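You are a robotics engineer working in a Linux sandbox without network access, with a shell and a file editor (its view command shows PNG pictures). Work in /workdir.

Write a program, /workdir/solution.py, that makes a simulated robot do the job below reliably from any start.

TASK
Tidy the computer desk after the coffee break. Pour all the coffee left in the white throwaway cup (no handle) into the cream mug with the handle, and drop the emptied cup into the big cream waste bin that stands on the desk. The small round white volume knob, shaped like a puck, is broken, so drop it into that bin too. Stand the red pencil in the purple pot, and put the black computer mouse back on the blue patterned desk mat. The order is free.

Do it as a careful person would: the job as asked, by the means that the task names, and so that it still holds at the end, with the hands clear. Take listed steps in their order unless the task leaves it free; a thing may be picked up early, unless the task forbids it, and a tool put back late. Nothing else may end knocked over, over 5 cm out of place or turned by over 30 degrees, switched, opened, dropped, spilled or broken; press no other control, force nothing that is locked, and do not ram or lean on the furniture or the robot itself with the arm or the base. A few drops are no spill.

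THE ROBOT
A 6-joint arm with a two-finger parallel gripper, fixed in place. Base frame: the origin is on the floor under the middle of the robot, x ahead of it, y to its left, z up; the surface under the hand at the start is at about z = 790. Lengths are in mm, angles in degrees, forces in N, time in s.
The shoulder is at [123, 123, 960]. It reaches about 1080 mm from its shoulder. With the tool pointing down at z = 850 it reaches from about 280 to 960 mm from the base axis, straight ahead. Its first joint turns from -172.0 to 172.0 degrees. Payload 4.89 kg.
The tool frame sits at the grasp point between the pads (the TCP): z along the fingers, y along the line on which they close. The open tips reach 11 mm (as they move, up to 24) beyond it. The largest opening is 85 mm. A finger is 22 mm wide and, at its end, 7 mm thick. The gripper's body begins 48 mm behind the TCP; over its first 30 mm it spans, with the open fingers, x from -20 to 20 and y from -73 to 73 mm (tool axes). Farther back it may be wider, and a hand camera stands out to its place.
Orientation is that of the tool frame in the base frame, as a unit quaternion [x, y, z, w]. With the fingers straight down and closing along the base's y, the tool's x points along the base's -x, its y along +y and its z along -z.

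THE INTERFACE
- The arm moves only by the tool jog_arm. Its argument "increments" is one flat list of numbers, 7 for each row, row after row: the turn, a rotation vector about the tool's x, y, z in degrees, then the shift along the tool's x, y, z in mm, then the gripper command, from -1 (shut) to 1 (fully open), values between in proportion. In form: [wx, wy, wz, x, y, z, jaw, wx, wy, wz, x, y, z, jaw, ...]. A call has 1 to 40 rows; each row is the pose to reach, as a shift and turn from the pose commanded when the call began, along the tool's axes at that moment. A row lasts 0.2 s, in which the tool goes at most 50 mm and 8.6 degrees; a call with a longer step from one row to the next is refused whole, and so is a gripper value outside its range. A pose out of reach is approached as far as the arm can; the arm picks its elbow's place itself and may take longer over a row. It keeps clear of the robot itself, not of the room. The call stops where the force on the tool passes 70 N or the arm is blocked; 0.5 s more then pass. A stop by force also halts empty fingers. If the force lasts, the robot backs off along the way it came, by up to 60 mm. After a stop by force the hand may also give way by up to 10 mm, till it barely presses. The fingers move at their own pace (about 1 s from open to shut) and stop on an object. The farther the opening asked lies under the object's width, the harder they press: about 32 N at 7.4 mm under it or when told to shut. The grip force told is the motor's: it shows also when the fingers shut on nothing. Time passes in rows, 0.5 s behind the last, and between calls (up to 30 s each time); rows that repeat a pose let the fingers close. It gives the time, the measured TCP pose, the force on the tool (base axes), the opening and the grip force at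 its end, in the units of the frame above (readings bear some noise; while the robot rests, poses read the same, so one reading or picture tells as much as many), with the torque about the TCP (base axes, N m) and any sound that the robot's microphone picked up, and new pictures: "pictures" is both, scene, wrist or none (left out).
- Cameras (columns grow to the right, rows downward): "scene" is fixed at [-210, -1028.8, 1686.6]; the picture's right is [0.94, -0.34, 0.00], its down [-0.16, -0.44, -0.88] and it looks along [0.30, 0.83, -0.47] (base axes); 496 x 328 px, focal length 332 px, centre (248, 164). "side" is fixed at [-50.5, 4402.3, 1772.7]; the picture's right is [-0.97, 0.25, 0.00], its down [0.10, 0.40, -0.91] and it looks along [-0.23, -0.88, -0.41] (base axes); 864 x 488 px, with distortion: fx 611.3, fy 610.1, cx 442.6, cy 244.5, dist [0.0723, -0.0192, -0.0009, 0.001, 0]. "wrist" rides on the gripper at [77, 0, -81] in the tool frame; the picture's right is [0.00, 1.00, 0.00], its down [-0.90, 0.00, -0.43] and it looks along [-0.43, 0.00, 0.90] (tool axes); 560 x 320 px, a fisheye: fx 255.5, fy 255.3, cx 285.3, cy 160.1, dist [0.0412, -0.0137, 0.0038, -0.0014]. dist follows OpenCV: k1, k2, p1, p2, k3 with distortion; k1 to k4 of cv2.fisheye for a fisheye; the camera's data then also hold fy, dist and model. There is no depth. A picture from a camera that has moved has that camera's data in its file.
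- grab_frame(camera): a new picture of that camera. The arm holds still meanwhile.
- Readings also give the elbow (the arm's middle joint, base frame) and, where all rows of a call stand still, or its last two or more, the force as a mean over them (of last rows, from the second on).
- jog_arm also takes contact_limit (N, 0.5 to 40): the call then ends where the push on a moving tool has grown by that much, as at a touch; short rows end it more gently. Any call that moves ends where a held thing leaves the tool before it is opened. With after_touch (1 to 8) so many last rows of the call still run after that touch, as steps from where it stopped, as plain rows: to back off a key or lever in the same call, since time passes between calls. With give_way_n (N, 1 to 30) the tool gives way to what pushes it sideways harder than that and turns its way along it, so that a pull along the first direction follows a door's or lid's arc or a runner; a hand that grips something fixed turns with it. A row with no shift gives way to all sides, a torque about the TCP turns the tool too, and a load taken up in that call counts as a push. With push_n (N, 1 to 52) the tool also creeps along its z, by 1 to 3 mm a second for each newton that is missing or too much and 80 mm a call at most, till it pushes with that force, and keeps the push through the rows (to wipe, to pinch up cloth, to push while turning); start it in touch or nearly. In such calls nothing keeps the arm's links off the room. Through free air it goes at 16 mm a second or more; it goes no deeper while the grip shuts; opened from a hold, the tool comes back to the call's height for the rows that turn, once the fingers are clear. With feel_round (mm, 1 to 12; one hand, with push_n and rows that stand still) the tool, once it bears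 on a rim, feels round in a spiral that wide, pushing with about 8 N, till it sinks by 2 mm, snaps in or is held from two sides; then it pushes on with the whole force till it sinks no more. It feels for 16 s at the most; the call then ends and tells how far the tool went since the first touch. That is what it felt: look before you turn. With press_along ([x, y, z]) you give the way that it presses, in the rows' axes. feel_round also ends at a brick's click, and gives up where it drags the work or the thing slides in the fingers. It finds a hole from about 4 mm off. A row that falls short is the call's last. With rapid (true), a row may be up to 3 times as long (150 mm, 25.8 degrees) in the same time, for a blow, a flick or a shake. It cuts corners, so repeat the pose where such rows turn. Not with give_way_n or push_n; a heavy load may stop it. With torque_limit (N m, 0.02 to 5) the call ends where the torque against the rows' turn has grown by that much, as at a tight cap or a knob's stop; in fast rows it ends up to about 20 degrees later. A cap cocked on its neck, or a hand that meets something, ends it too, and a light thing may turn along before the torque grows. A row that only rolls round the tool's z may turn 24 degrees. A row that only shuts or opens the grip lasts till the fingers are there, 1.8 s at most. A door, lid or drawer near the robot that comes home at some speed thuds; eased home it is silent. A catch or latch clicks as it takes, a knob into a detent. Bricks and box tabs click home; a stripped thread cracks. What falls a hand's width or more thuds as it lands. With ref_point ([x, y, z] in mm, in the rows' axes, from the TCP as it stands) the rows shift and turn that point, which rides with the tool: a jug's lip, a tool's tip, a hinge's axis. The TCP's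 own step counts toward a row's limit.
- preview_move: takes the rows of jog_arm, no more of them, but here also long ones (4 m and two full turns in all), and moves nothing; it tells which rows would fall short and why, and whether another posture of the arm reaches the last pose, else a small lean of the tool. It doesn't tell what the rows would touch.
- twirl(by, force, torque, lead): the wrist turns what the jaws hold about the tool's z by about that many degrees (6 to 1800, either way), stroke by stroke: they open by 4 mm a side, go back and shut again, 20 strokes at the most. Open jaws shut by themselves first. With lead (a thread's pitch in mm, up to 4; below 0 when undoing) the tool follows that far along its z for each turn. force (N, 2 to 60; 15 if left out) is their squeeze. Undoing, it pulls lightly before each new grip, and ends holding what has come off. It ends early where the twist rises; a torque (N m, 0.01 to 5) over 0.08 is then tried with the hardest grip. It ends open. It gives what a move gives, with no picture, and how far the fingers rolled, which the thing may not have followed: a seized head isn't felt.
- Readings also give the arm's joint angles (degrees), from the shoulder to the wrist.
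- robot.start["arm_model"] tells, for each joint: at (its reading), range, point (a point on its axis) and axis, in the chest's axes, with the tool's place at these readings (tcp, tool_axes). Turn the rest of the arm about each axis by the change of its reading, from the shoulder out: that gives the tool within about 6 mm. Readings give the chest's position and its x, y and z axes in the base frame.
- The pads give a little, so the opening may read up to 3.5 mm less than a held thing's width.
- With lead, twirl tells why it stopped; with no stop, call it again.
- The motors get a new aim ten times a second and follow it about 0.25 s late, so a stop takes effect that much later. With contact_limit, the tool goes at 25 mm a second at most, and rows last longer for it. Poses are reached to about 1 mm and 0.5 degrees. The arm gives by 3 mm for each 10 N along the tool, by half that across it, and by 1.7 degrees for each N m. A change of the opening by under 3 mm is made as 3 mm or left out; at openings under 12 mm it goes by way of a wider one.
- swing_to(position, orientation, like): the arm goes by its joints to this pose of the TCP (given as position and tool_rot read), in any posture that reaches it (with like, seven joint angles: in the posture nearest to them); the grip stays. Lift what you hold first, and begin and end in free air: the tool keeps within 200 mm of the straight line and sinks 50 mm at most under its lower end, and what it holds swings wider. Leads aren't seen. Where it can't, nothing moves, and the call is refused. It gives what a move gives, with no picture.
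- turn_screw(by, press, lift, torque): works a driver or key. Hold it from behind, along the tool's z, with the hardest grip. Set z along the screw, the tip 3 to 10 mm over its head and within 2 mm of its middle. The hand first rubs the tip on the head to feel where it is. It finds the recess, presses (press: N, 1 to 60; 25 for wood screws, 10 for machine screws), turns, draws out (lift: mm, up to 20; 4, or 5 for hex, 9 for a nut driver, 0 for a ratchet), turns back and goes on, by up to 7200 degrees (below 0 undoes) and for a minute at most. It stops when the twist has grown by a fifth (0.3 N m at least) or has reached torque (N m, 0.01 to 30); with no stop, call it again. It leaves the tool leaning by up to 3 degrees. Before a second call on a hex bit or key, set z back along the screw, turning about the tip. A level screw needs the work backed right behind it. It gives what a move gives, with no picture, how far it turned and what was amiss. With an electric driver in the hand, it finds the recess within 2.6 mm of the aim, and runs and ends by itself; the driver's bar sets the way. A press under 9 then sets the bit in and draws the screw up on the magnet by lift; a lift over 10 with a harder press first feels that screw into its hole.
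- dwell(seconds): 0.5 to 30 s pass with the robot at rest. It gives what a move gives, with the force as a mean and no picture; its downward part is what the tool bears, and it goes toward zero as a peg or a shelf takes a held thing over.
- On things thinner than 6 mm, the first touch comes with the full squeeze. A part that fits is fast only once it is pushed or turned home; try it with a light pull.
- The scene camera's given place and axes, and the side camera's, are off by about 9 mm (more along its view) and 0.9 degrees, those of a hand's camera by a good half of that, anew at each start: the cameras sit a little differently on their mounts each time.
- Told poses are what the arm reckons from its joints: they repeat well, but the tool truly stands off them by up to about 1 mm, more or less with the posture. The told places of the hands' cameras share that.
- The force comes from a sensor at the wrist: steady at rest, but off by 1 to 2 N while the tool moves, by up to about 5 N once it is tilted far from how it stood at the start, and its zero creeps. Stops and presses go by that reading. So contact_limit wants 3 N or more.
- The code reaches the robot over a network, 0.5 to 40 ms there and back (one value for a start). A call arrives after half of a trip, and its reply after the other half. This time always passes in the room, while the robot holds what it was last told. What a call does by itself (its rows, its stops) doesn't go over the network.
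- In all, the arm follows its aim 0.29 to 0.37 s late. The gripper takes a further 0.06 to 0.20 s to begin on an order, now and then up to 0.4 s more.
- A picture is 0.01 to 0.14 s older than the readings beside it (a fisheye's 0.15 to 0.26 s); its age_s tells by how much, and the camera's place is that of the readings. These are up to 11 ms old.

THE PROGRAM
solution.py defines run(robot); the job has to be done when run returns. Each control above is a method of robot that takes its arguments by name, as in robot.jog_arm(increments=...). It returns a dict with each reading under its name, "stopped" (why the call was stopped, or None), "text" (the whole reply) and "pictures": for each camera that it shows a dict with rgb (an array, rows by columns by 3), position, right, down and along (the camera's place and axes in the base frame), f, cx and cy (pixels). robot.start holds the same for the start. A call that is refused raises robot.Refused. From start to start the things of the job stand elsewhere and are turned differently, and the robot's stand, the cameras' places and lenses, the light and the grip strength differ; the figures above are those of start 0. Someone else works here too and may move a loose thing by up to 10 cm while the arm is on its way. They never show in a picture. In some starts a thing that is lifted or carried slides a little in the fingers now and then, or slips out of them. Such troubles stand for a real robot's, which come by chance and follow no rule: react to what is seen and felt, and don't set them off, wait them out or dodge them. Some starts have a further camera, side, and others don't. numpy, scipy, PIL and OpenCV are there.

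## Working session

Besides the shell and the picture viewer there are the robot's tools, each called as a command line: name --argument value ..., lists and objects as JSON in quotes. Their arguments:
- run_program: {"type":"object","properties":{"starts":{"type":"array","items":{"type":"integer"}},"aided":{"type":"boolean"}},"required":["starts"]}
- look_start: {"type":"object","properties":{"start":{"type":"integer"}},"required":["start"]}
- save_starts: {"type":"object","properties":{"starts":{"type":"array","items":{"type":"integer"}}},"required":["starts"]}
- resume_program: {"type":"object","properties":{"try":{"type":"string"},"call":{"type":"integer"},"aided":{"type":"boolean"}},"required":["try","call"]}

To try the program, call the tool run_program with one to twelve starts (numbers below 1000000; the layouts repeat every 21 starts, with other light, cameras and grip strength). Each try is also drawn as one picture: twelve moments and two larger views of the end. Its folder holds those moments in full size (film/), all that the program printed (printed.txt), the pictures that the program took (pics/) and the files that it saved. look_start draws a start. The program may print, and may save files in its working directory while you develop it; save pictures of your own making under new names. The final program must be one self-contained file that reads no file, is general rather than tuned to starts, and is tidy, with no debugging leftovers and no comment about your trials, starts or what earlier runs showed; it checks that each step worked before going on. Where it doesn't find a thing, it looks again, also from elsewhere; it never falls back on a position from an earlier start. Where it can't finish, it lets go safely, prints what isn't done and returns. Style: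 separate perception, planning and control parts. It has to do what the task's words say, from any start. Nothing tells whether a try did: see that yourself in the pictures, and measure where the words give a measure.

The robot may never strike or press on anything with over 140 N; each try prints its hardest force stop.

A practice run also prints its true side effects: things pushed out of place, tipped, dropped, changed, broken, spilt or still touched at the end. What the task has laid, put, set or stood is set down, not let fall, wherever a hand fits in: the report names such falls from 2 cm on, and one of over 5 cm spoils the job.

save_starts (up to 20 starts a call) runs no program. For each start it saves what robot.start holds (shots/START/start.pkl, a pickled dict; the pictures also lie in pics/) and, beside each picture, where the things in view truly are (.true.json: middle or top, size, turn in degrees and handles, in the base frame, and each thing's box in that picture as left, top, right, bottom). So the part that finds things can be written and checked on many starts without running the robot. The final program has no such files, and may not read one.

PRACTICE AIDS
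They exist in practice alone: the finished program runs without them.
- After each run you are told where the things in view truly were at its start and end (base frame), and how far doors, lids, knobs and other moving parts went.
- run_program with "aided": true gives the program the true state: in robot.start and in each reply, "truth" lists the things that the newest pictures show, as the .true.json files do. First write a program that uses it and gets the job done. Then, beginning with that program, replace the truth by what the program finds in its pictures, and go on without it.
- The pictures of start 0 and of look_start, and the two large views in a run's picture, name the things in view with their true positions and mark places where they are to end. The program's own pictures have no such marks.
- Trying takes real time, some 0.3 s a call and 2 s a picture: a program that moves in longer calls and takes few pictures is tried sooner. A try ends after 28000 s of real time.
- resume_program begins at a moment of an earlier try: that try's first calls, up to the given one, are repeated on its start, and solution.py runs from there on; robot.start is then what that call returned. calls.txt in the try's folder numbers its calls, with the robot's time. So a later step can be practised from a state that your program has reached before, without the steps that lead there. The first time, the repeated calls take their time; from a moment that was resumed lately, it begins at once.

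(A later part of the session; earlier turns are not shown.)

```bash
cd /workdir; cat parts/00_head.py parts/10_geometry.py parts/20_perception.py
```

```text
"""Tidy the computer desk after the coffee break.

The knob goes into the bin, the coffee into the mug and the emptied cup into the bin, the pencil
into the pot and the mouse onto the mat. Everything is found with the wrist camera.

Parts: geometry (poses, shapes, the arm), perception (pictures to poses), planning (poses to
paths), control (paths to robot calls) and the job itself. Lengths are in mm, angles in degrees,
poses are 4 x 4 matrices in the base frame.
"""
from dataclasses import dataclass, field, replace
from functools import cached_property
from itertools import combinations, product

import cv2
import numpy as np
from scipy import ndimage
from scipy.optimize import least_squares
from scipy.spatial.transform import Rotation, Slerp


class Trouble(Exception):
    """An attempt went wrong; it may be worth another."""


class Hopeless(Trouble):
    """Another attempt would not help."""


class Dropped(Trouble):
    """The thing in the hand is gone; `thing` is where it would be had it stayed."""

    def __init__(self, thing):
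        super().__init__(f"the {thing.name} slipped out of the fingers")
        self.thing = thing


# --------------------------------------------------------------------------------------------------
# Geometry
# --------------------------------------------------------------------------------------------------

X, Y, UP = np.eye(3)


def unit(v):
    return v / (np.linalg.norm(v, axis=-1, keepdims=True) + 1e-12)


def heading(angle):
    return np.array([np.cos(np.radians(angle)), np.sin(np.radians(angle)), 0.0])


def bearing(v):
    return np.degrees(np.arctan2(v[1], v[0]))


def wrap(angle, period=360.0):
    return (angle + period / 2) % period - period / 2


def turn(axis, angle):
    return Rotation.from_rotvec(np.radians(angle) * np.asarray(axis, float)).as_matrix()


def pose(place=(0, 0, 0), axes=np.eye(3)):
    result = np.eye(4)
    result[:3, :3], result[:3, 3] = axes, place
    return result


def shifted(start, by):
    return pose(start[:3, 3] + by, start[:3, :3])


def apply(frame, points):
    return np.asarray(points, float) @ frame[:3, :3].T + frame[:3, 3]


def gap(a, b):
    """The distance and the angle between two poses."""
    cosine = (np.trace(a[:3, :3].T @ b[:3, :3]) - 1) / 2
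    return np.linalg.norm(a[:3, 3] - b[:3, 3]), np.degrees(np.arccos(np.clip(cosine, -1, 1)))


def ring(radius, height, count):
    angles = np.linspace(0, 2 * np.pi, count, endpoint=False)
    return np.c_[radius * np.cos(angles), radius * np.sin(angles), np.full(count, float(height))]


# Each shape has its origin in the middle of its underside. `outline` gives, for N eyes, closed
# lines that run anticlockwise round what the eye sees; `balls` and `distance` are for clearances.

@dataclass(frozen=True)
class Cone:
    """A round body about its z axis. With a `band`, only the wall between two levels is outlined."""
    foot: float
    top: float
    height: float
    band: tuple = ()

    def radius(self, level):
        return self.foot + (self.top - self.foot) * level / self.height

    @property
    def girth(self):
        return self.radius(0.6 * self.height)

    def outline(self, eyes, steps):
        flat, eye_level = np.hypot(eyes[:, :1], eyes[:, 1:2]) + 1e-9, eyes[:, 2:]
        half = np.arccos(np.clip(self.radius(eye_level) / flat, -1, 1))
        share = np.arange(steps) / steps
        near, far = half * (2 * share - 1), half + 2 * (np.pi - half) * share
        low, high = self.band or (0, self.height)
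        angles = np.hstack([np.where((eye_level < low) & (not self.band), -far, near), half + 0 * share,
                            np.where((eye_level > high) & (not self.band), far, -near), -half + 0 * share])
        angles = angles + np.arctan2(eyes[:, 1:2], eyes[:, :1])
        levels = low + (high - low) * np.where(half > 0, np.r_[0 * share, share, 1 + 0 * share, 1 - share], 1)
        radii = self.radius(levels)
        return np.stack([radii * np.cos(angles), radii * np.sin(angles), levels], -1)

    @cached_property
    def balls(self):
        if self.top < 10:
            return np.array([[0, 0, z, self.top] for z in np.linspace(0, self.height, 16)])
        rings = [ring(self.radius(z) - 4, z, 12) for z in np.linspace(4, self.height - 4, 5)]
        return np.c_[np.vstack(rings), np.full(60, 4.0)]

    def distance(self, points):
        """From points to the wall; the top counts as open."""
        offset = np.stack([np.hypot(points[..., 0], points[..., 1]) - self.foot, points[..., 2]], -1)
        wall = np.array([self.top - self.foot, self.height])
        along = np.clip(offset @ wall / (wall @ wall), 0, 1)
        return np.linalg.norm(offset - along[..., None] * wall, axis=-1)


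@dataclass(frozen=True)
class Egg:
    """An ellipsoid that is long along x."""
    length: float
    width: float
    height: float

    @property
    def girth(self):
        return self.width / 2

    def outline(self, eyes, steps):
        half = np.array([self.length, self.width, self.height]) / 2
        eyes = eyes / half - UP
        inverse = 1 / (eyes ** 2).sum(1, keepdims=True)
        first = unit(np.cross(eyes, X))
        second = np.cross(unit(eyes), first)
        circle = ring(1, 0, 4 * steps)
        rim = circle[:, :1] * first[:, None] + circle[:, 1:2] * second[:, None]
        return ((eyes * inverse)[:, None] + np.sqrt(np.maximum(1 - inverse, 0))[:, None] * rim + UP) * half

    @cached_property
    def balls(self):
        radius = self.height / 2
        spots = ring(1, radius, 12) * [self.length / 2 - radius, self.width / 2 - radius, 1]
        return np.c_[spots, np.full(12, radius)]

    def distance(self, points):
        return np.min([np.linalg.norm(points - ball[:3], axis=-1) - ball[3] for ball in self.balls], 0)


@dataclass(frozen=True)
class Block:
    """A box; its outline is that of its top."""
    length: float
    width: float
    height: float

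    def outline(self, eyes, steps):
        corners = np.array([[1, -1, 2], [1, 1, 2], [-1, 1, 2], [-1, -1, 2], [1, -1, 2]]) / 2
        line = np.vstack([np.linspace(a, b, steps, endpoint=False) for a, b in zip(corners, corners[1:])])
        return np.tile(line * [self.length, self.width, self.height], (len(eyes), 1, 1))

    def distance(self, points):
        half = np.array([self.length, self.width, self.height]) / 2
        outside = np.abs(points - half * UP) - half
        return np.linalg.norm(np.maximum(outside, 0), axis=-1) + np.minimum(outside.max(-1), 0)


@dataclass(frozen=True, eq=False)
class Thing:
    name: str
    shape: object
    pose: np.ndarray

    @property
    def foot(self):
        return self.pose[:3, 3]

    @property
    def axis(self):
        return self.pose[:3, 2]

    @property
    def middle(self):
        return self.foot + self.axis * self.shape.height / 2

    @property
    def top(self):
        return self.foot + self.axis * self.shape.height

    @property
    def upright(self):
        return self.axis[2] > 0.9

    @property
    def course(self):
        """The bearing of its long way; None for a round thing that stands."""
        if self.name == "mouse":
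            return bearing(self.pose[:3, 0])
        return None if self.upright else bearing(self.axis)

    def moved(self, by):
        return replace(self, pose=by @ self.pose)

    def local(self, points):
        return (points - self.foot) @ self.pose[:3, :3]

    def distance(self, points):
        return self.shape.distance(self.local(points))


SHAPES = {
    "bin": Cone(77, 100, 235),
    "mug": Cone(37.5, 41, 95),
    "cup": Cone(29, 35.3, 80),
    "pot": Cone(28, 34, 120),
    "knob": Cone(21, 21.5, 27),
    "pencil": Cone(3.7, 3.7, 174),
    "mouse": Egg(116, 66, 38),
}
HANDLE = Block(40, 16, 88)
MAT = Block(300, 840, 3)
DESK_HEIGHT = 790.0


def standing(name, place, angle=0.0):
    return Thing(name, SHAPES[name], pose(place, turn(UP, angle)))


def lying(name, place, angle):
    """A round thing on its side, with its middle over `place` and its top towards `angle`."""
    shape = SHAPES[name]
    taper = np.degrees(np.arctan2(shape.top - shape.foot, shape.height))
    foot = place + shape.foot * UP - shape.height / 2 * heading(angle)
    return Thing(name, shape, pose(foot, turn(UP, angle) @ turn(Y, 90 - taper)))


def displacement(before, after):
    """The shift and the turn about the vertical that took a resting thing to where it is now."""
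    angle = 0.0 if None in (before.course, after.course) else wrap(after.course - before.course, 180)
    return pose(after.middle, turn(UP, angle)) @ pose(-before.middle)


def as_held(thing, grasp):
    """A resting thing in the tool frame: centred by the fingers, and with its y axis along theirs."""
    facing = bearing(np.cross(UP, grasp[:3, 1]))
    if thing.name == "pencil":
        thing = lying("pencil", thing.middle - thing.shape.foot * UP, facing)
    elif thing.upright:
        thing = standing(thing.name, thing.foot, facing)
    held = thing.moved(np.linalg.inv(grasp))
    return held.moved(pose(-held.middle[1] * Y))


@dataclass
class Desk:
    """What is known of the desk. The mat's x axis points away from the robot."""
    mat: Thing
    things: dict = field(default_factory=dict)
    clutter: list = field(default_factory=list)

    def at(self, ahead, left, up=0.0):
        """Points given from the middle of the mat."""
        return apply(self.mat.pose, np.stack(np.broadcast_arrays(ahead, left, up), -1))

    def grid(self, ahead, left, step):
        """Points on the desk top, over two ranges from the middle of the mat."""
        return self.at(*np.meshgrid(np.arange(*ahead, step), np.arange(*left, step), indexing="ij"))

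    def dropped(self, points):
        """Points moved up or down onto the desk, the mat or the clutter."""
        level = np.full(points.shape[:-1], DESK_HEIGHT)
        for block in [self.mat, *self.clutter]:
            over = (np.abs(block.local(points)[..., :2]) < [block.shape.length / 2, block.shape.width / 2]).all(-1)
            level = np.maximum(level, over * block.top[2])
        return np.concatenate([points[..., :2], level[..., None]], -1)

    def on_mat(self, points):
        """How far points lie inside the edge of the mat."""
        return ([MAT.length / 2, MAT.width / 2] - np.abs(self.mat.local(points)[..., :2])).min(-1)

    def mat_margin(self, thing):
        return (self.on_mat(apply(thing.pose, thing.shape.balls[:, :3])) - thing.shape.balls[:, 3]).min()

    def besides(self, *names):
        """The things other than those named, with the mug's handle as one of its own."""
        others = [thing for name, thing in self.things.items() if name not in names]
        return others + [Thing("mug", HANDLE, thing.pose @ pose(58 * X)) for thing in others if thing.name == "mug"]


# The hand. Its camera sits on the tool's +x side.

FULL_OPENING = 85.0
FINGER_WIDTH = 22.0
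CAMERA_LEAN = 25.4
CAMERA = pose([77, 0, -81], turn(Y, -CAMERA_LEAN) @ turn(UP, 90))


def hand_axes(facing, lean=0.0, bank=0.0):
    """Tool axes: fingers down with the camera towards `facing`, then swung that way by `lean`
    and sideways by `bank`."""
    return turn(UP, facing) @ turn(X, bank) @ turn(Y, -lean) @ np.diag([1.0, -1.0, -1.0])


def fingertip(opening):
    """How far the tips reach beyond the TCP."""
    return 11 + 13 * (1 - (min(opening, FULL_OPENING) / FULL_OPENING) ** 2.6)


def finger_boxes(opening):
    """The corners of boxes round the fingers and their links."""
    tip, half = fingertip(opening), opening / 2
    boxes = [((-12, 12), (half - 1, half + 9), (tip - 45, tip + 1)),
             ((-14, 14), (half - 1, half + 30), (tip - 90, tip - 37)),
             ((-14, 14), (half, 70), (tip - 90, tip - 66))]
    return [np.array(list(product(*box))) * [1, side, 1] for box in boxes for side in (-1, 1)]


def finger_balls(opening):
    tip, half = fingertip(opening), opening / 2
    return np.array([[x, side * (half + 4), tip - back, 5.0]
                     for side in (-1, 1) for x in (-6, 6) for back in (5, 15, 25, 35)])


def hand_balls(opening):
    tip, half = fingertip(opening), opening / 2
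    balls = [[0, 0, z, 41.0] for z in (-112, -140, -170, -205, -242, -265)]
    balls += [[83, 0, -93, 22.0], [56, 0, -104, 17.0]]
    for side in (-1, 1):
        balls += [[x, side * (half + 14), tip - 48, 13.0] for x in (-7, 7)]
        balls += [[0, side * 51, -68, 22.0], [0, side * 48, -90, 22.0], [0, side * 18, -69, 21.0]]
    return np.array(balls)


class Kinematics:
    """The six-joint arm in its elbow-up posture, sized from the robot's own description."""

    def __init__(self, start):
        model = start["arm_model"]
        used = [k for k, (low, high) in enumerate(model["range"]) if high > low]
        self.limits = np.array(model["range"])[used]
        base, shoulder, elbow, wrist, wrist_2, wrist_3 = np.array(model["point"])[used]
        across = np.array(model["axis"][used[1]])
        self.base = base + start["chest position"]
        self.shoulder_offset = (shoulder - base) @ across
        self.wrist_offset = (wrist_2 - base) @ across
        self.upper_arm = np.linalg.norm(np.cross(elbow - shoulder, across))
        self.forearm = np.linalg.norm(np.cross(wrist - elbow, across))
        self.wrist_link = np.linalg.norm(np.cross(wrist_3 - wrist_2, model["axis"][used[5]]))
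        self.tool_length = (model["tcp"] - wrist_2) @ model["axis"][used[5]]

    @staticmethod
    def _plane(swivel):
        zero = np.zeros_like(swivel)
        return (np.stack([np.cos(swivel), np.sin(swivel), zero], -1),
                np.stack([-np.sin(swivel), np.cos(swivel), zero], -1))

    def joints(self, poses):
        """Joint angles for N poses; NaN where a pose is out of reach."""
        x, z = poses[:, :3, 0], poses[:, :3, 2]
        centre = poses[:, :3, 3] - self.tool_length * z - self.base
        with np.errstate(invalid="ignore"):
            swivel = np.arctan2(centre[:, 1], centre[:, 0])
            swivel -= np.arcsin(self.wrist_offset / np.hypot(centre[:, 0], centre[:, 1]))
            out, across = self._plane(swivel)
            link = unit(np.cross(z, across))
            wrist = centre - self.wrist_link * link
            reach, rise = (wrist * out).sum(1), wrist[:, 2]
            a, b = self.upper_arm, self.forearm
            elbow = np.arccos((reach ** 2 + rise ** 2 - a * a - b * b) / (2 * a * b))
            side = np.arccos((z * across).sum(1))
        shoulder = np.arctan2(reach, rise) - np.arctan2(b * np.sin(elbow), a + b * np.cos(elbow))
        bend = shoulder + elbow - np.arctan2(-link[:, 2], (link * out).sum(1))
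        roll = np.arctan2((np.cross(x, link) * z).sum(1), -(link * x).sum(1))
        angles = np.degrees(np.stack([swivel, shoulder, elbow, bend, side, roll], 1))
        middle = self.limits.mean(1)
        return middle + wrap(angles - middle)

    def comfortable(self, angles, margin):
        """Whether joint angles keep clear of their limits, of a stretched elbow, of a locked wrist
< truncated lines 396-582 >
...5
            blue = ndimage.minimum_filter(view.layer(blueness).values > MAT_BLUE, 9)
            spots.append((view, view.sight_lines(pixels), marks, blue[tuple(pixels.T[::-1].astype(int))]))
    for (a, lines_a, marks_a, blue), (b, lines_b, marks_b, _) in combinations(spots, 2):
        pairs = [(best.queryIdx, best.trainIdx) for best, second in matcher.knnMatch(marks_a, marks_b, k=2)
                 if best.distance < 0.7 * second.distance]
        if pairs and np.linalg.norm(a.eye - b.eye) > 40:
            in_a, in_b = np.array(pairs).T
            yield a, lines_a[in_a], b, lines_b[in_b], blue[in_a]


def calibrate(views):
    """How the camera sits on its mount: sight lines to one spot must meet, blue ones on the mat."""
    matches = list(matched_sight_lines(views))
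    spread = np.array([5, 5, 5, 0.5, 0.5, 0.5])

    def errors(change):
        mount, found = twist(change), [0.2 * change / spread]
        for a, lines_a, b, lines_b, blue in matches:
            ends = [(view.told @ mount, lines) for view, lines in ((a, lines_a), (b, lines_b))]
            (eye_a, rays_a), (eye_b, rays_b) = ((at[:3, 3], lines @ at[:3, :3].T) for at, lines in ends)
            fan_a, fan_b = np.cross(unit(eye_b - eye_a), rays_a), np.cross(unit(eye_b - eye_a), rays_b)
            found.append(a.focal[0] * (fan_a * rays_b).sum(1) / np.sqrt((fan_a ** 2 + fan_b ** 2).sum(1)))
            hits = [eye + rays * (DESK_HEIGHT + MAT.height - eye[2]) / np.minimum(rays[:, 2:], -0.05)
                    for eye, rays in ((eye_a, rays_a[blue]), (eye_b, rays_b[blue]))]
            found.append((hits[0] - hits[1]) @ unit(eye_b - eye_a) / 4)
        return np.concatenate(found)

    change = np.zeros(6)
    for tolerance in (3.0, 1.0, 0.3):
        change = least_squares(errors, change, loss="cauchy", f_scale=tolerance, x_scale=spread, max_nfev=40).x
    return twist(change)


@dataclass
class Sighting:
    """A fitted thing, the share of its outline that is in view, and how much of that lies on edges."""
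    thing: Thing
    in_view: float
    support: float

    @property
    def likely(self):
        return self.in_view > 0.3 and self.support > 0.5

    @property
    def sure(self):
        return self.in_view > 0.3 and self.support > 0.72


def contrast(layers, thing, poses, step):
    """How well a thing's outline, in each of N poses, parts the colour inside from that outside."""
    shape = COLOURED_PARTS.get(thing.name, thing.shape)
    score, seen = np.zeros(len(poses)), np.full(len(poses), 0.25 * len(layers))
    for layer in layers:
        samples, _, _, lengths = layer.across_outline(shape, poses, 6, np.array([-2.5, 2.5]), 0.3 * step)
        fall = samples[..., 0] - samples[..., 1]
        weights = np.isfinite(fall) * lengths / (lengths.sum(1, keepdims=True) + 1e-9)
        score += (weights * np.clip(np.nan_to_num(fall) / 0.5, -1, 1)).sum(1)
        seen += weights.sum(1)
    return score / seen


def edges(layer, thing, grain):
    """Where the colour falls off near a thing's outline: points, steps, offsets, strengths, lengths."""
    shape, offsets = COLOURED_PARTS.get(thing.name, thing.shape), np.arange(-7, 7.1, 0.5)
    samples, points, outward, lengths = (
        part[0] for part in layer.across_outline(shape, thing.pose[None], 20, offsets, grain))
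    fall, offsets = np.maximum(np.nan_to_num(samples[:, :-6] - samples[:, 6:]), 0), offsets[3:-3]
    best = offsets[np.argmax(fall / (1 + (offsets / 5) ** 2), axis=1)]
    peak = fall * (np.abs(offsets - best[:, None]) < 1.6)
    found = (peak ** 3 @ offsets) / ((peak ** 3).sum(1) + 1e-12)
    visible = np.isfinite(samples[:, 9:-9]).all(1)
    return points, outward, found, peak.max(1), lengths * visible, lengths


def fit(layers, thing, spread, grains=(2.0, 1.5, 1.0, 0.5, 0, 0)):
    """Moves a thing onto the edges near its outline. `spread` is how far it may be off, as shifts
    along and turns about its own axes. The outline may also swell by a pixel, as blur makes it."""
    change, swell, start = np.zeros(6), 0.0, thing.pose
    for grain in grains:
        parts = zip(*(edges(layer, thing, grain) for layer in layers))
        points, outward, found, strength, visible, lengths = map(np.concatenate, parts)
        per_mm = outward @ thing.pose[:3, :3] / ((outward ** 2).sum(1, keepdims=True) + 1e-12)
        slopes = np.c_[per_mm, np.radians(np.cross(thing.local(points), per_mm))] * spread
        misfit = found - swell
        for tolerance in (4.0, 2.0, 1.0, 0.7):
            weights = 0.3 * visible * np.clip(strength / EDGE - 0.5, 0, 1) / (1 + (misfit / tolerance) ** 2)
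            step = np.linalg.solve((slopes.T * weights) @ slopes + np.eye(6), (slopes.T * weights) @ (found - swell) - change)
            swell = np.clip(weights @ (found - slopes @ step) / (weights.sum() + 3), -1, 1)
            misfit = found - swell - slopes @ step
        change += step
        thing = replace(thing, pose=start @ twist(change * spread))
    on_edge = (strength > EDGE) & (np.abs(misfit) < 1.2 + 0.8 / np.maximum(np.linalg.norm(outward, axis=1), 0.2))
    return Sighting(thing, visible.sum() / (lengths.sum() + 1e-9), visible @ on_edge / (visible.sum() + 1e-9))


def settle(layers, thing):
    """Fits a thing that rests on a level surface."""
    vertical = np.abs(thing.pose[2, :3]) > 0.7
    return fit(layers, thing, np.r_[12.0 * ~vertical, 12.0 * vertical])


def best_guesses(layers, stances, places, step):
    """The few most promising ways of putting one of the stances at one of the places."""
    scores = np.zeros((len(stances), len(places)))
    for row, stance in zip(scores, stances):
        poses = np.tile(stance.pose, (len(places), 1, 1))
        poses[:, :3, 3] += places
        row[:] = contrast(layers, stance, poses, step)
    for _ in range(4):
        which, where = np.unravel_index(np.argmax(scores), scores.shape)
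        if scores[which, where] > 0.1:
            yield stances[which].moved(pose(places[where]))
        scores[:, np.linalg.norm(places - places[where], axis=1) < 2.5 * step] = 0


def best_sighting(layers, guesses):
    sightings = [settle(layers, guess) for guess in guesses]
    return max((sighting for sighting in sightings if sighting.sure), default=None,
               key=lambda sighting: sighting.support + 0.2 * sighting.in_view)


def patches(mask, points, least_area):
    """Middle, long direction, length and width of each patch of a mask over a grid of points."""
    labels, count = ndimage.label(mask, np.ones((3, 3)))
    cell = np.linalg.norm(points[1, 0, :2] - points[0, 0, :2])
    for label in 1 + np.flatnonzero(np.bincount(labels.ravel(), minlength=count + 1)[1:] * cell ** 2 > least_area):
        middle, (length, width), angle = cv2.minAreaRect(points[labels == label][:, :2].astype(np.float32))
        yield np.r_[middle, 0], angle + 90 * (width > length), max(length, width) + cell, min(length, width) + cell


def blend(layers, points):
    """The mean over the layers that show each point; 0 where none does."""
    samples = np.array([layer.at(points) for layer in layers])
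    return np.nansum(samples, 0) / np.maximum(np.isfinite(samples).sum(0), 1)


def find_mat(views):
    layers = [view.layer(blueness) for view in views]
    points = np.stack(np.meshgrid(np.arange(150, 1200, 6), np.arange(-1000, 1000, 6), [DESK_HEIGHT], indexing="ij"), -1)[:, :, 0]
    found = list(patches(blend(layers, points) > MAT_BLUE, points, 50000))
    if not found:
        return None
    middle, angle, _, _ = max(found, key=lambda patch: patch[2] * patch[3])
    stances = [Thing("mat", MAT, pose(axes=turn(UP, wrap(angle + 90, 180) + off))) for off in np.arange(-9, 10, 1.5)]
    places = middle + np.array(list(product(range(-60, 61, 12), range(-96, 97, 12), [DESK_HEIGHT])))
    sightings = [settle(layers, guess) for guess in best_guesses(layers, stances, places, 16)]
    best = max(sightings, key=lambda sighting: sighting.support * sighting.in_view, default=None)
    return best.thing if best and best.support > 0.5 else None


def agreement(patterns):
    """How alike the fine detail of several pictures of one plane is, up to 1."""
    details = []
    for pattern in patterns:
        seen = np.isfinite(pattern)
        fine, coarse = (ndimage.gaussian_filter(np.nan_to_num(pattern), blur)
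                        / (ndimage.gaussian_filter(1.0 * seen, blur) + 1e-6) for blur in (0.8, 3))
        details.append(np.where(seen, fine - coarse, np.nan))
    power, others = np.nansum(np.square(details), 0), np.isfinite(details).sum(0) - 1
    shared = np.nansum(details, 0) ** 2 - power
    return ndimage.uniform_filter(shared, 11) / (ndimage.uniform_filter(power * others, 11) + 1e-5)


def find_clutter(views, desk):
    """What else lies on the mat: things that hide its blue, and blue ones that stand above it."""
    points = desk.grid((6 - MAT.length / 2, MAT.length / 2 - 4), (6 - MAT.width / 2, MAT.width / 2 - 4), 2)
    layers = [(view.layer(blueness, desk.besides()), view.layer(greenness)) for view in views]
    flat, high = points + MAT.height * UP, points + (MAT.height + WRIST_REST) * UP
    on_mat, above = (agreement([np.where(blue.at(plane) > MAT_BLUE, green.at(plane), np.nan) for blue, green in layers])
                     for plane in (flat, high))
    blues = np.array([blue.at(flat) for blue, _ in layers])
    hidden = ndimage.binary_opening((blues < MAT_BLUE).any(0) & ~(blues > MAT_BLUE).any(0), iterations=4)
    raised = ndimage.binary_opening(ndimage.gaussian_filter(above - on_mat, 3) > 0.1, iterations=8) & ~hidden
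    return [Thing("clutter", Block(length + edge, width + edge, height), pose(middle + desk.mat.top[2] * UP, turn(UP, angle)))
            for mask, height, edge in ((hidden, KEYBOARD, 6), (raised, WRIST_REST, -22))
            for middle, angle, length, width in patches(mask, points, 4000)]


def with_handle(mug, views):
    """The mug, turned so that its x axis points to the handle."""
    angles = np.arange(0, 360, 5)
    bars = np.array([[mug.foot + 70 * heading(angle) + level * UP for level in (40, 50, 60)] for angle in angles])
    pale = np.array([view.layer(paleness).at(bars).mean(1) for view in views])
    scores = np.ma.masked_invalid(pale).min(0).filled(0)
    return standing("mug", mug.foot, angles[np.argmax(ndimage.uniform_filter1d(scores, 3, mode="wrap"))])


def pencil_guesses(layers, desk):
    points = desk.dropped(desk.grid(*DESK_TOP, 2)) + 4 * UP
    for middle, angle, length, width in patches(blend(layers, points) > 0.35, points, 200):
        if 70 < length < 200 and width < 30:
            yield lying("pencil", desk.dropped(middle), angle)


def find(name, views, desk, held=(), toppled=False):
    """Looks for a thing where it was last seen, then near there, or else all over the desk."""
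    layers = [view.layer(COLOURS[name], [*desk.besides(name), *held]) for view in views]
    last = desk.things.get(name)
    in_place = last and settle(layers, last)
    if in_place and in_place.sure:
        return in_place.thing
    if name == "pencil":
        guesses = pencil_guesses(layers, desk)
    else:
        step = 14 if name == "bin" else 9
        places = desk.dropped(desk.grid(*DESK_TOP, step)).reshape(-1, 3)
        if last:
            places = places[np.linalg.norm(places - last.middle, axis=1) < 130 + last.shape.height / 2]
        stances = [standing(name, 0 * UP, angle) for angle in range(0, 180, 20 if name == "mouse" else 180)]
        if toppled and name != "mouse":
            stances += [lying(name, 0 * UP, angle) for angle in range(0, 360 if name == "cup" else 180, 30)]
        guesses = best_guesses(layers, stances, places, step)
    sighting = best_sighting(layers, guesses)
    if sighting is None and in_place and in_place.likely and gap(in_place.thing.pose, last.pose)[0] < 8:
        sighting = in_place
    return sighting and sighting.thing


def is_gone(thing, view, desk, held=()):
    """Whether the place of a thing is well in view, but does not show it."""
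    sighting = settle([view.layer(COLOURS[thing.name], [*desk.besides(thing.name), *held])], thing)
    return sighting.in_view > 0.6 and sighting.support < 0.4


def find_in_hand(load, view):
    """Where a held thing sits now. It can hardly move along its y axis, on which the fingers close."""
    layers = [view.layer(COLOURS[load.name])]
    guesses = [load.moved(pose(slide * load.axis)) for slide in (0, -8, 8)]
    sightings = [fit(layers, guess, np.array([2, 1, 6, 1, 2, 0])) for guess in guesses]
    best = max(sightings, key=lambda sighting: sighting.support - 0.006 * sum(gap(sighting.thing.pose, load.pose)))
    return best.thing if best.likely else None


def brightness(r, g, b):
    return (r + g + b) / 3


def floor_shade(vessel, view):
    """How light the floor of a cup is against its rim, seen through its mouth; coffee is dark."""
    shape = vessel.shape
    floor = np.vstack([ring(share * shape.foot, 6, 24) for share in (0.2, 0.45, 0.7)])
    eye = vessel.local(view.eye)
    at_mouth = floor + (eye - floor) * (shape.height - 6) / (eye[2] - 6)
    floor = floor[np.hypot(at_mouth[:, 0], at_mouth[:, 1]) < shape.top - 7]
    layer = view.layer(brightness)
    below, rim = (layer.at(apply(vessel.pose, points)) for points in (floor, ring(shape.top - 4, shape.height - 8, 36)))
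    if min(np.isfinite(below).sum(), np.isfinite(rim).sum()) < 5:
        raise Trouble(f"the floor of the {vessel.name} is not to be seen")
    return np.nanpercentile(below, 30) / np.nanmedian(rim)


def litter_area(waste_bin, view):
    """How much of the bin's dark floor is covered by something lighter, in mm squared."""
    cells = np.array(list(product(range(-66, 67, 3), range(-66, 67, 3), [25])))
    shades = view.layer(brightness).at(apply(waste_bin.pose, cells[np.hypot(cells[:, 0], cells[:, 1]) < 66]))
    shades = shades[np.isfinite(shades)]
    return 9.0 * (shades > 1.5 * np.percentile(shades, 20) + 6).sum() if len(shades) else 0.0


def pencil_in_pot(pot, view):
    """The pencil as it stands in the pot, if there is a red streak that rises out of its mouth."""
    shape, layer, best, best_score = SHAPES["pencil"], view.layer(redness), None, 0.2
    tops = np.vstack([ring(pot.shape.top - inset, pot.shape.height, 48) for inset in (7, 14, 22)])
    feet = np.vstack([ring(radius, 4, 12) for radius in (10, pot.shape.foot - 4)])
    for foot in feet:
        axes = unit(tops - foot)
        line = apply(pot.pose, foot + axes[:, None] * np.arange(95, 150, 4)[:, None])
        aside = 9 * unit(np.cross(line - view.eye, axes[:, None] @ pot.pose[:3, :3].T))
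        streak = layer.at(line) - np.fmax(layer.at(line + aside), layer.at(line - aside))
        scores = np.clip(np.nan_to_num(streak), -0.6, 0.6).mean(1)
        if scores.max() > best_score:
            tilt = Rotation.align_vectors(axes[np.argmax(scores)], UP)[0].as_matrix()
            best, best_score = Thing("pencil", shape, pot.pose @ pose(foot, tilt)), scores.max()
    return best
```

```bash
cd /workdir; sed -n 355,399p parts/10_geometry.py; sed -n 1,150p parts/20_perception.py
```

```text
        angles = np.degrees(np.stack([swivel, shoulder, elbow, bend, side, roll], 1))
        middle = self.limits.mean(1)
        return middle + wrap(angles - middle)

    def comfortable(self, angles, margin):
        """Whether joint angles keep clear of their limits, of a stretched elbow, of a locked wrist
        and of folding the hand against the forearm."""
        low, high = self.limits[:, 0] + 6, self.limits[:, 1] - 6
        low[2], low[4], high[3] = 15, 15, 235
        bend, side, roll = angles[:, 3:].T
        fold_limit = np.where(bend > 205 - margin, 122, np.where(np.abs(roll + 48) < 32 - margin, 151, 143))
        return ((angles > low + margin) & (angles < high - margin)).all(1) & (side < fold_limit - margin)

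    def _chain(self, angles):
        swivel, shoulder, elbow, bend = np.radians(angles[:, :4]).T
        out, across = self._plane(swivel)

        def pointing(from_vertical):
            return np.sin(from_vertical)[:, None] * out + np.cos(from_vertical)[:, None] * UP

        elbow_place = self.base + self.upper_arm * pointing(shoulder)
        wrist_place = elbow_place + self.forearm * pointing(shoulder + elbow)
        return across, elbow_place, wrist_place, pointing(shoulder + elbow - bend + np.pi / 2)

    def poses(self, angles):
        across, _, wrist, link = self._chain(angles)
        side, roll = np.radians(angles[:, 4:5]), np.radians(angles[:, 5:6])
        z = np.sin(side) * np.cross(across, link) + np.cos(side) * across
        x = -link * np.cos(roll) + np.cross(link, z) * np.sin(roll)
        place = wrist + self.wrist_offset * across + self.wrist_link * link + self.tool_length * z
        result = np.tile(np.eye(4), (len(angles), 1, 1))
        result[:, :3] = np.stack([x, np.cross(z, x), z, place], -1)
        return result

    def link_balls(self, angles):
        """Balls round the long links and round the wrist: two pairs of centres and radii."""
        across, elbow, wrist, link = self._chain(angles)
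        aside = self.shoulder_offset * across
        links = [(self.base + aside + share * (elbow - self.base), 58) for share in np.linspace(0, 1, 7)]
        links += [(elbow, 62)] + [(elbow + share * (wrist - elbow), 45) for share in np.linspace(0.15, 1, 11)]
        wrists = [(wrist + step * across, 63) for step in (-15, 20, 55, 85)]
        wrists += [(wrist + self.wrist_offset * across + step * link, 56) for step in (-15, 20, 55, 95)]
        return [(np.stack([centre for centre, _ in group], 1), np.array([radius for _, radius in group], float))
                for group in (links, wrists)]



# --------------------------------------------------------------------------------------------------
# Perception
# --------------------------------------------------------------------------------------------------

def blueness(r, g, b):
    return 2.5 * (b - (r + g) / 2) / (b + (r + g) / 2 + 20)


def paleness(r, g, b):
    return np.clip(np.log(r + g + 20) - 1.5 * np.maximum(np.log((b + 5) / (r + 5)), 0), 4.0, 5.8) - 4.0


def purpleness(r, g, b):
    return np.log((b + 4) / (g + 4)) + 2 * np.clip(np.log((r + 4) / (g + 4)), -0.2, 0.15)


def redness(r, g, b):
    return 4 * np.maximum((r - g - 0.3 * np.maximum(b - g, 0)) / (r + g + b + 30), 0)


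def greenness(r, g, b):
    return np.log(g + 20)


def greyness(r, g, b):
    """High on neutral black; lower on the brown desk and on the blue mat."""
    warmth = np.log((cv2.GaussianBlur(r, (0, 0), 1.2) + 3) / (cv2.GaussianBlur(b, (0, 0), 1.2) + 3))
    return -6 * np.minimum(np.where(warmth > -0.15, warmth, -0.3 - warmth), 0.35)


COLOURS = {"mat": blueness, "bin": paleness, "mug": paleness, "cup": paleness, "knob": paleness,
           "pot": purpleness, "pencil": redness, "mouse": greyness}
COLOURED_PARTS = {"bin": replace(SHAPES["bin"], band=(0, 219)), "pencil": replace(SHAPES["pencil"], band=(19, 155))}
DESK_TOP = (-190, 200), (-860, 470)
KEYBOARD, WRIST_REST = 28.0, 12.0
MAT_BLUE = 0.4
EDGE = 0.25


class View:
    """One picture of the wrist camera with its fisheye model. `mount` corrects the told pose."""

    def __init__(self, picture, opening):
        self.rgb = np.asarray(picture["rgb"])
        axes = Rotation.from_matrix(np.c_[picture["right"], picture["down"], picture["along"]])
        self.told = pose(picture["position"], axes.as_matrix())
        self.focal = np.array([picture["f"], picture["fy"]])
        self.centre = np.array([picture["cx"], picture["cy"]])
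        self.lens = np.r_[np.array(picture["dist"])[::-1], 1]
        self.opening = opening
        self.mount = np.eye(4)
        self.colours = {}

    @property
    def pose(self):
        return self.told @ self.mount

    @property
    def eye(self):
        return self.pose[:3, 3]

    def _bend(self, angle):
        return angle * np.polyval(self.lens, angle ** 2)

    def _pixels(self, local):
        off_axis = np.hypot(local[..., 0], local[..., 1]) + 1e-9
        angle = np.minimum(np.arctan2(off_axis, local[..., 2]), 1.5)
        return self.centre + self.focal * local[..., :2] * (self._bend(angle) / off_axis)[..., None]

    def project(self, points):
        return self._pixels((points - self.eye) @ self.pose[:3, :3])

    def sight_lines(self, pixels):
        """Unit vectors in the camera's own axes."""
        flat = (pixels - self.centre) / self.focal
        angles = np.linspace(0, 1.5, 600)
        angle = np.interp(np.linalg.norm(flat, axis=-1), self._bend(angles), angles)[..., None]
        return np.concatenate([unit(flat) * np.sin(angle), np.cos(angle)], -1)

    @property
    def blind(self):
        """The pixels that show the hand itself or lie outside the lens's circle."""
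        rows, columns = np.indices(self.rgb.shape[:2])
        mask = np.hypot(columns - self.centre[0], rows - self.centre[1]) > 1.1 * self.focal[0]
        mask = mask.astype(np.uint8)
        to_camera = np.linalg.inv(CAMERA @ self.mount)
        for corners in finger_boxes(self.opening):
            cv2.fillConvexPoly(mask, cv2.convexHull(self._pixels(apply(to_camera, corners)).astype(np.int32)), 1)
        return mask > 0

    def covered(self, things, margin):
        """The pixels within the outlines of things."""
        mask = np.zeros(self.rgb.shape[:2], np.uint8)
        for thing in things:
            line = apply(thing.pose, thing.shape.outline(thing.local(self.eye)[None], 16)[0])
            if ((line - self.eye) @ self.pose[:3, 2]).min() > 0:
                pixels = [np.round(self.project(line)).astype(np.int32)]
                cv2.fillPoly(mask, pixels, 1)
                cv2.polylines(mask, pixels, True, 1, 2 * margin + 1)
        return mask > 0

    def layer(self, colour, others=()):
        if colour not in self.colours:
            self.colours[colour] = colour(*cv2.split(self.rgb.astype(np.float32)))
        return Layer(self, np.where(self.blind | self.covered(others, 2), np.nan, self.colours[colour]))


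@dataclass
class Layer:
    """How much each pixel of a view has a certain colour; NaN where that is hidden."""
    view: View
    values: np.ndarray

    def at(self, points):
        pixels = self.view.project(points.reshape(-1, 3))
        values = ndimage.map_coordinates(self.values, pixels.T[::-1], order=1, cval=np.nan)
        return values.reshape(points.shape[:-1])

    def across_outline(self, shape, poses, steps, offsets, grain):
        """Samples across the outline of a shape in N poses, at offsets from inside to outside.
        These count in pixels, or in steps of `grain` where pixels are finer. Also gives the
        outline's points, their outward steps and the lengths that they stand for."""
        eye = self.view.eye
        eyes = np.einsum("nij,ni->nj", poses[:, :3, :3], eye - poses[:, :3, 3])
        line = shape.outline(eyes, steps) @ poses[:, :3, :3].transpose(0, 2, 1) + poses[:, None, :3, 3]
        following = np.roll(line, -1, axis=1)
        points = (line + following) / 2
        pixel = np.maximum(np.linalg.norm(eye - points, axis=-1, keepdims=True) / self.view.focal[0], grain)
        outward = np.cross(following - line, unit(eye - points))
        lengths = np.linalg.norm(outward / pixel, axis=-1)
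        outward = unit(outward) * pixel
        return self.at(points[:, :, None] + outward[:, :, None] * offsets[:, None]), points, outward, lengths


def twist(change):
    """The pose for three shifts and a rotation vector."""
    return pose(change[:3], Rotation.from_rotvec(change[3:6], degrees=True).as_matrix())


def matched_sight_lines(views):
    """For each pair of views, the sight lines to the spots that both show, and which are blue."""
    sift, matcher, spots = cv2.SIFT_create(contrastThreshold=0.015), cv2.BFMatcher(), []
    for view in views:
        keys, marks = sift.detectAndCompute(cv2.cvtColor(view.rgb, cv2.COLOR_RGB2GRAY), np.uint8(~view.blind))
        if len(keys) > 10:
            pixels = np.array([key.pt for key in keys]) - 0.25
            blue = ndimage.minimum_filter(view.layer(blueness).values > MAT_BLUE, 9)
            spots.append((view, view.sight_lines(pixels), marks, blue[tuple(pixels.T[::-1].astype(int))]))
```

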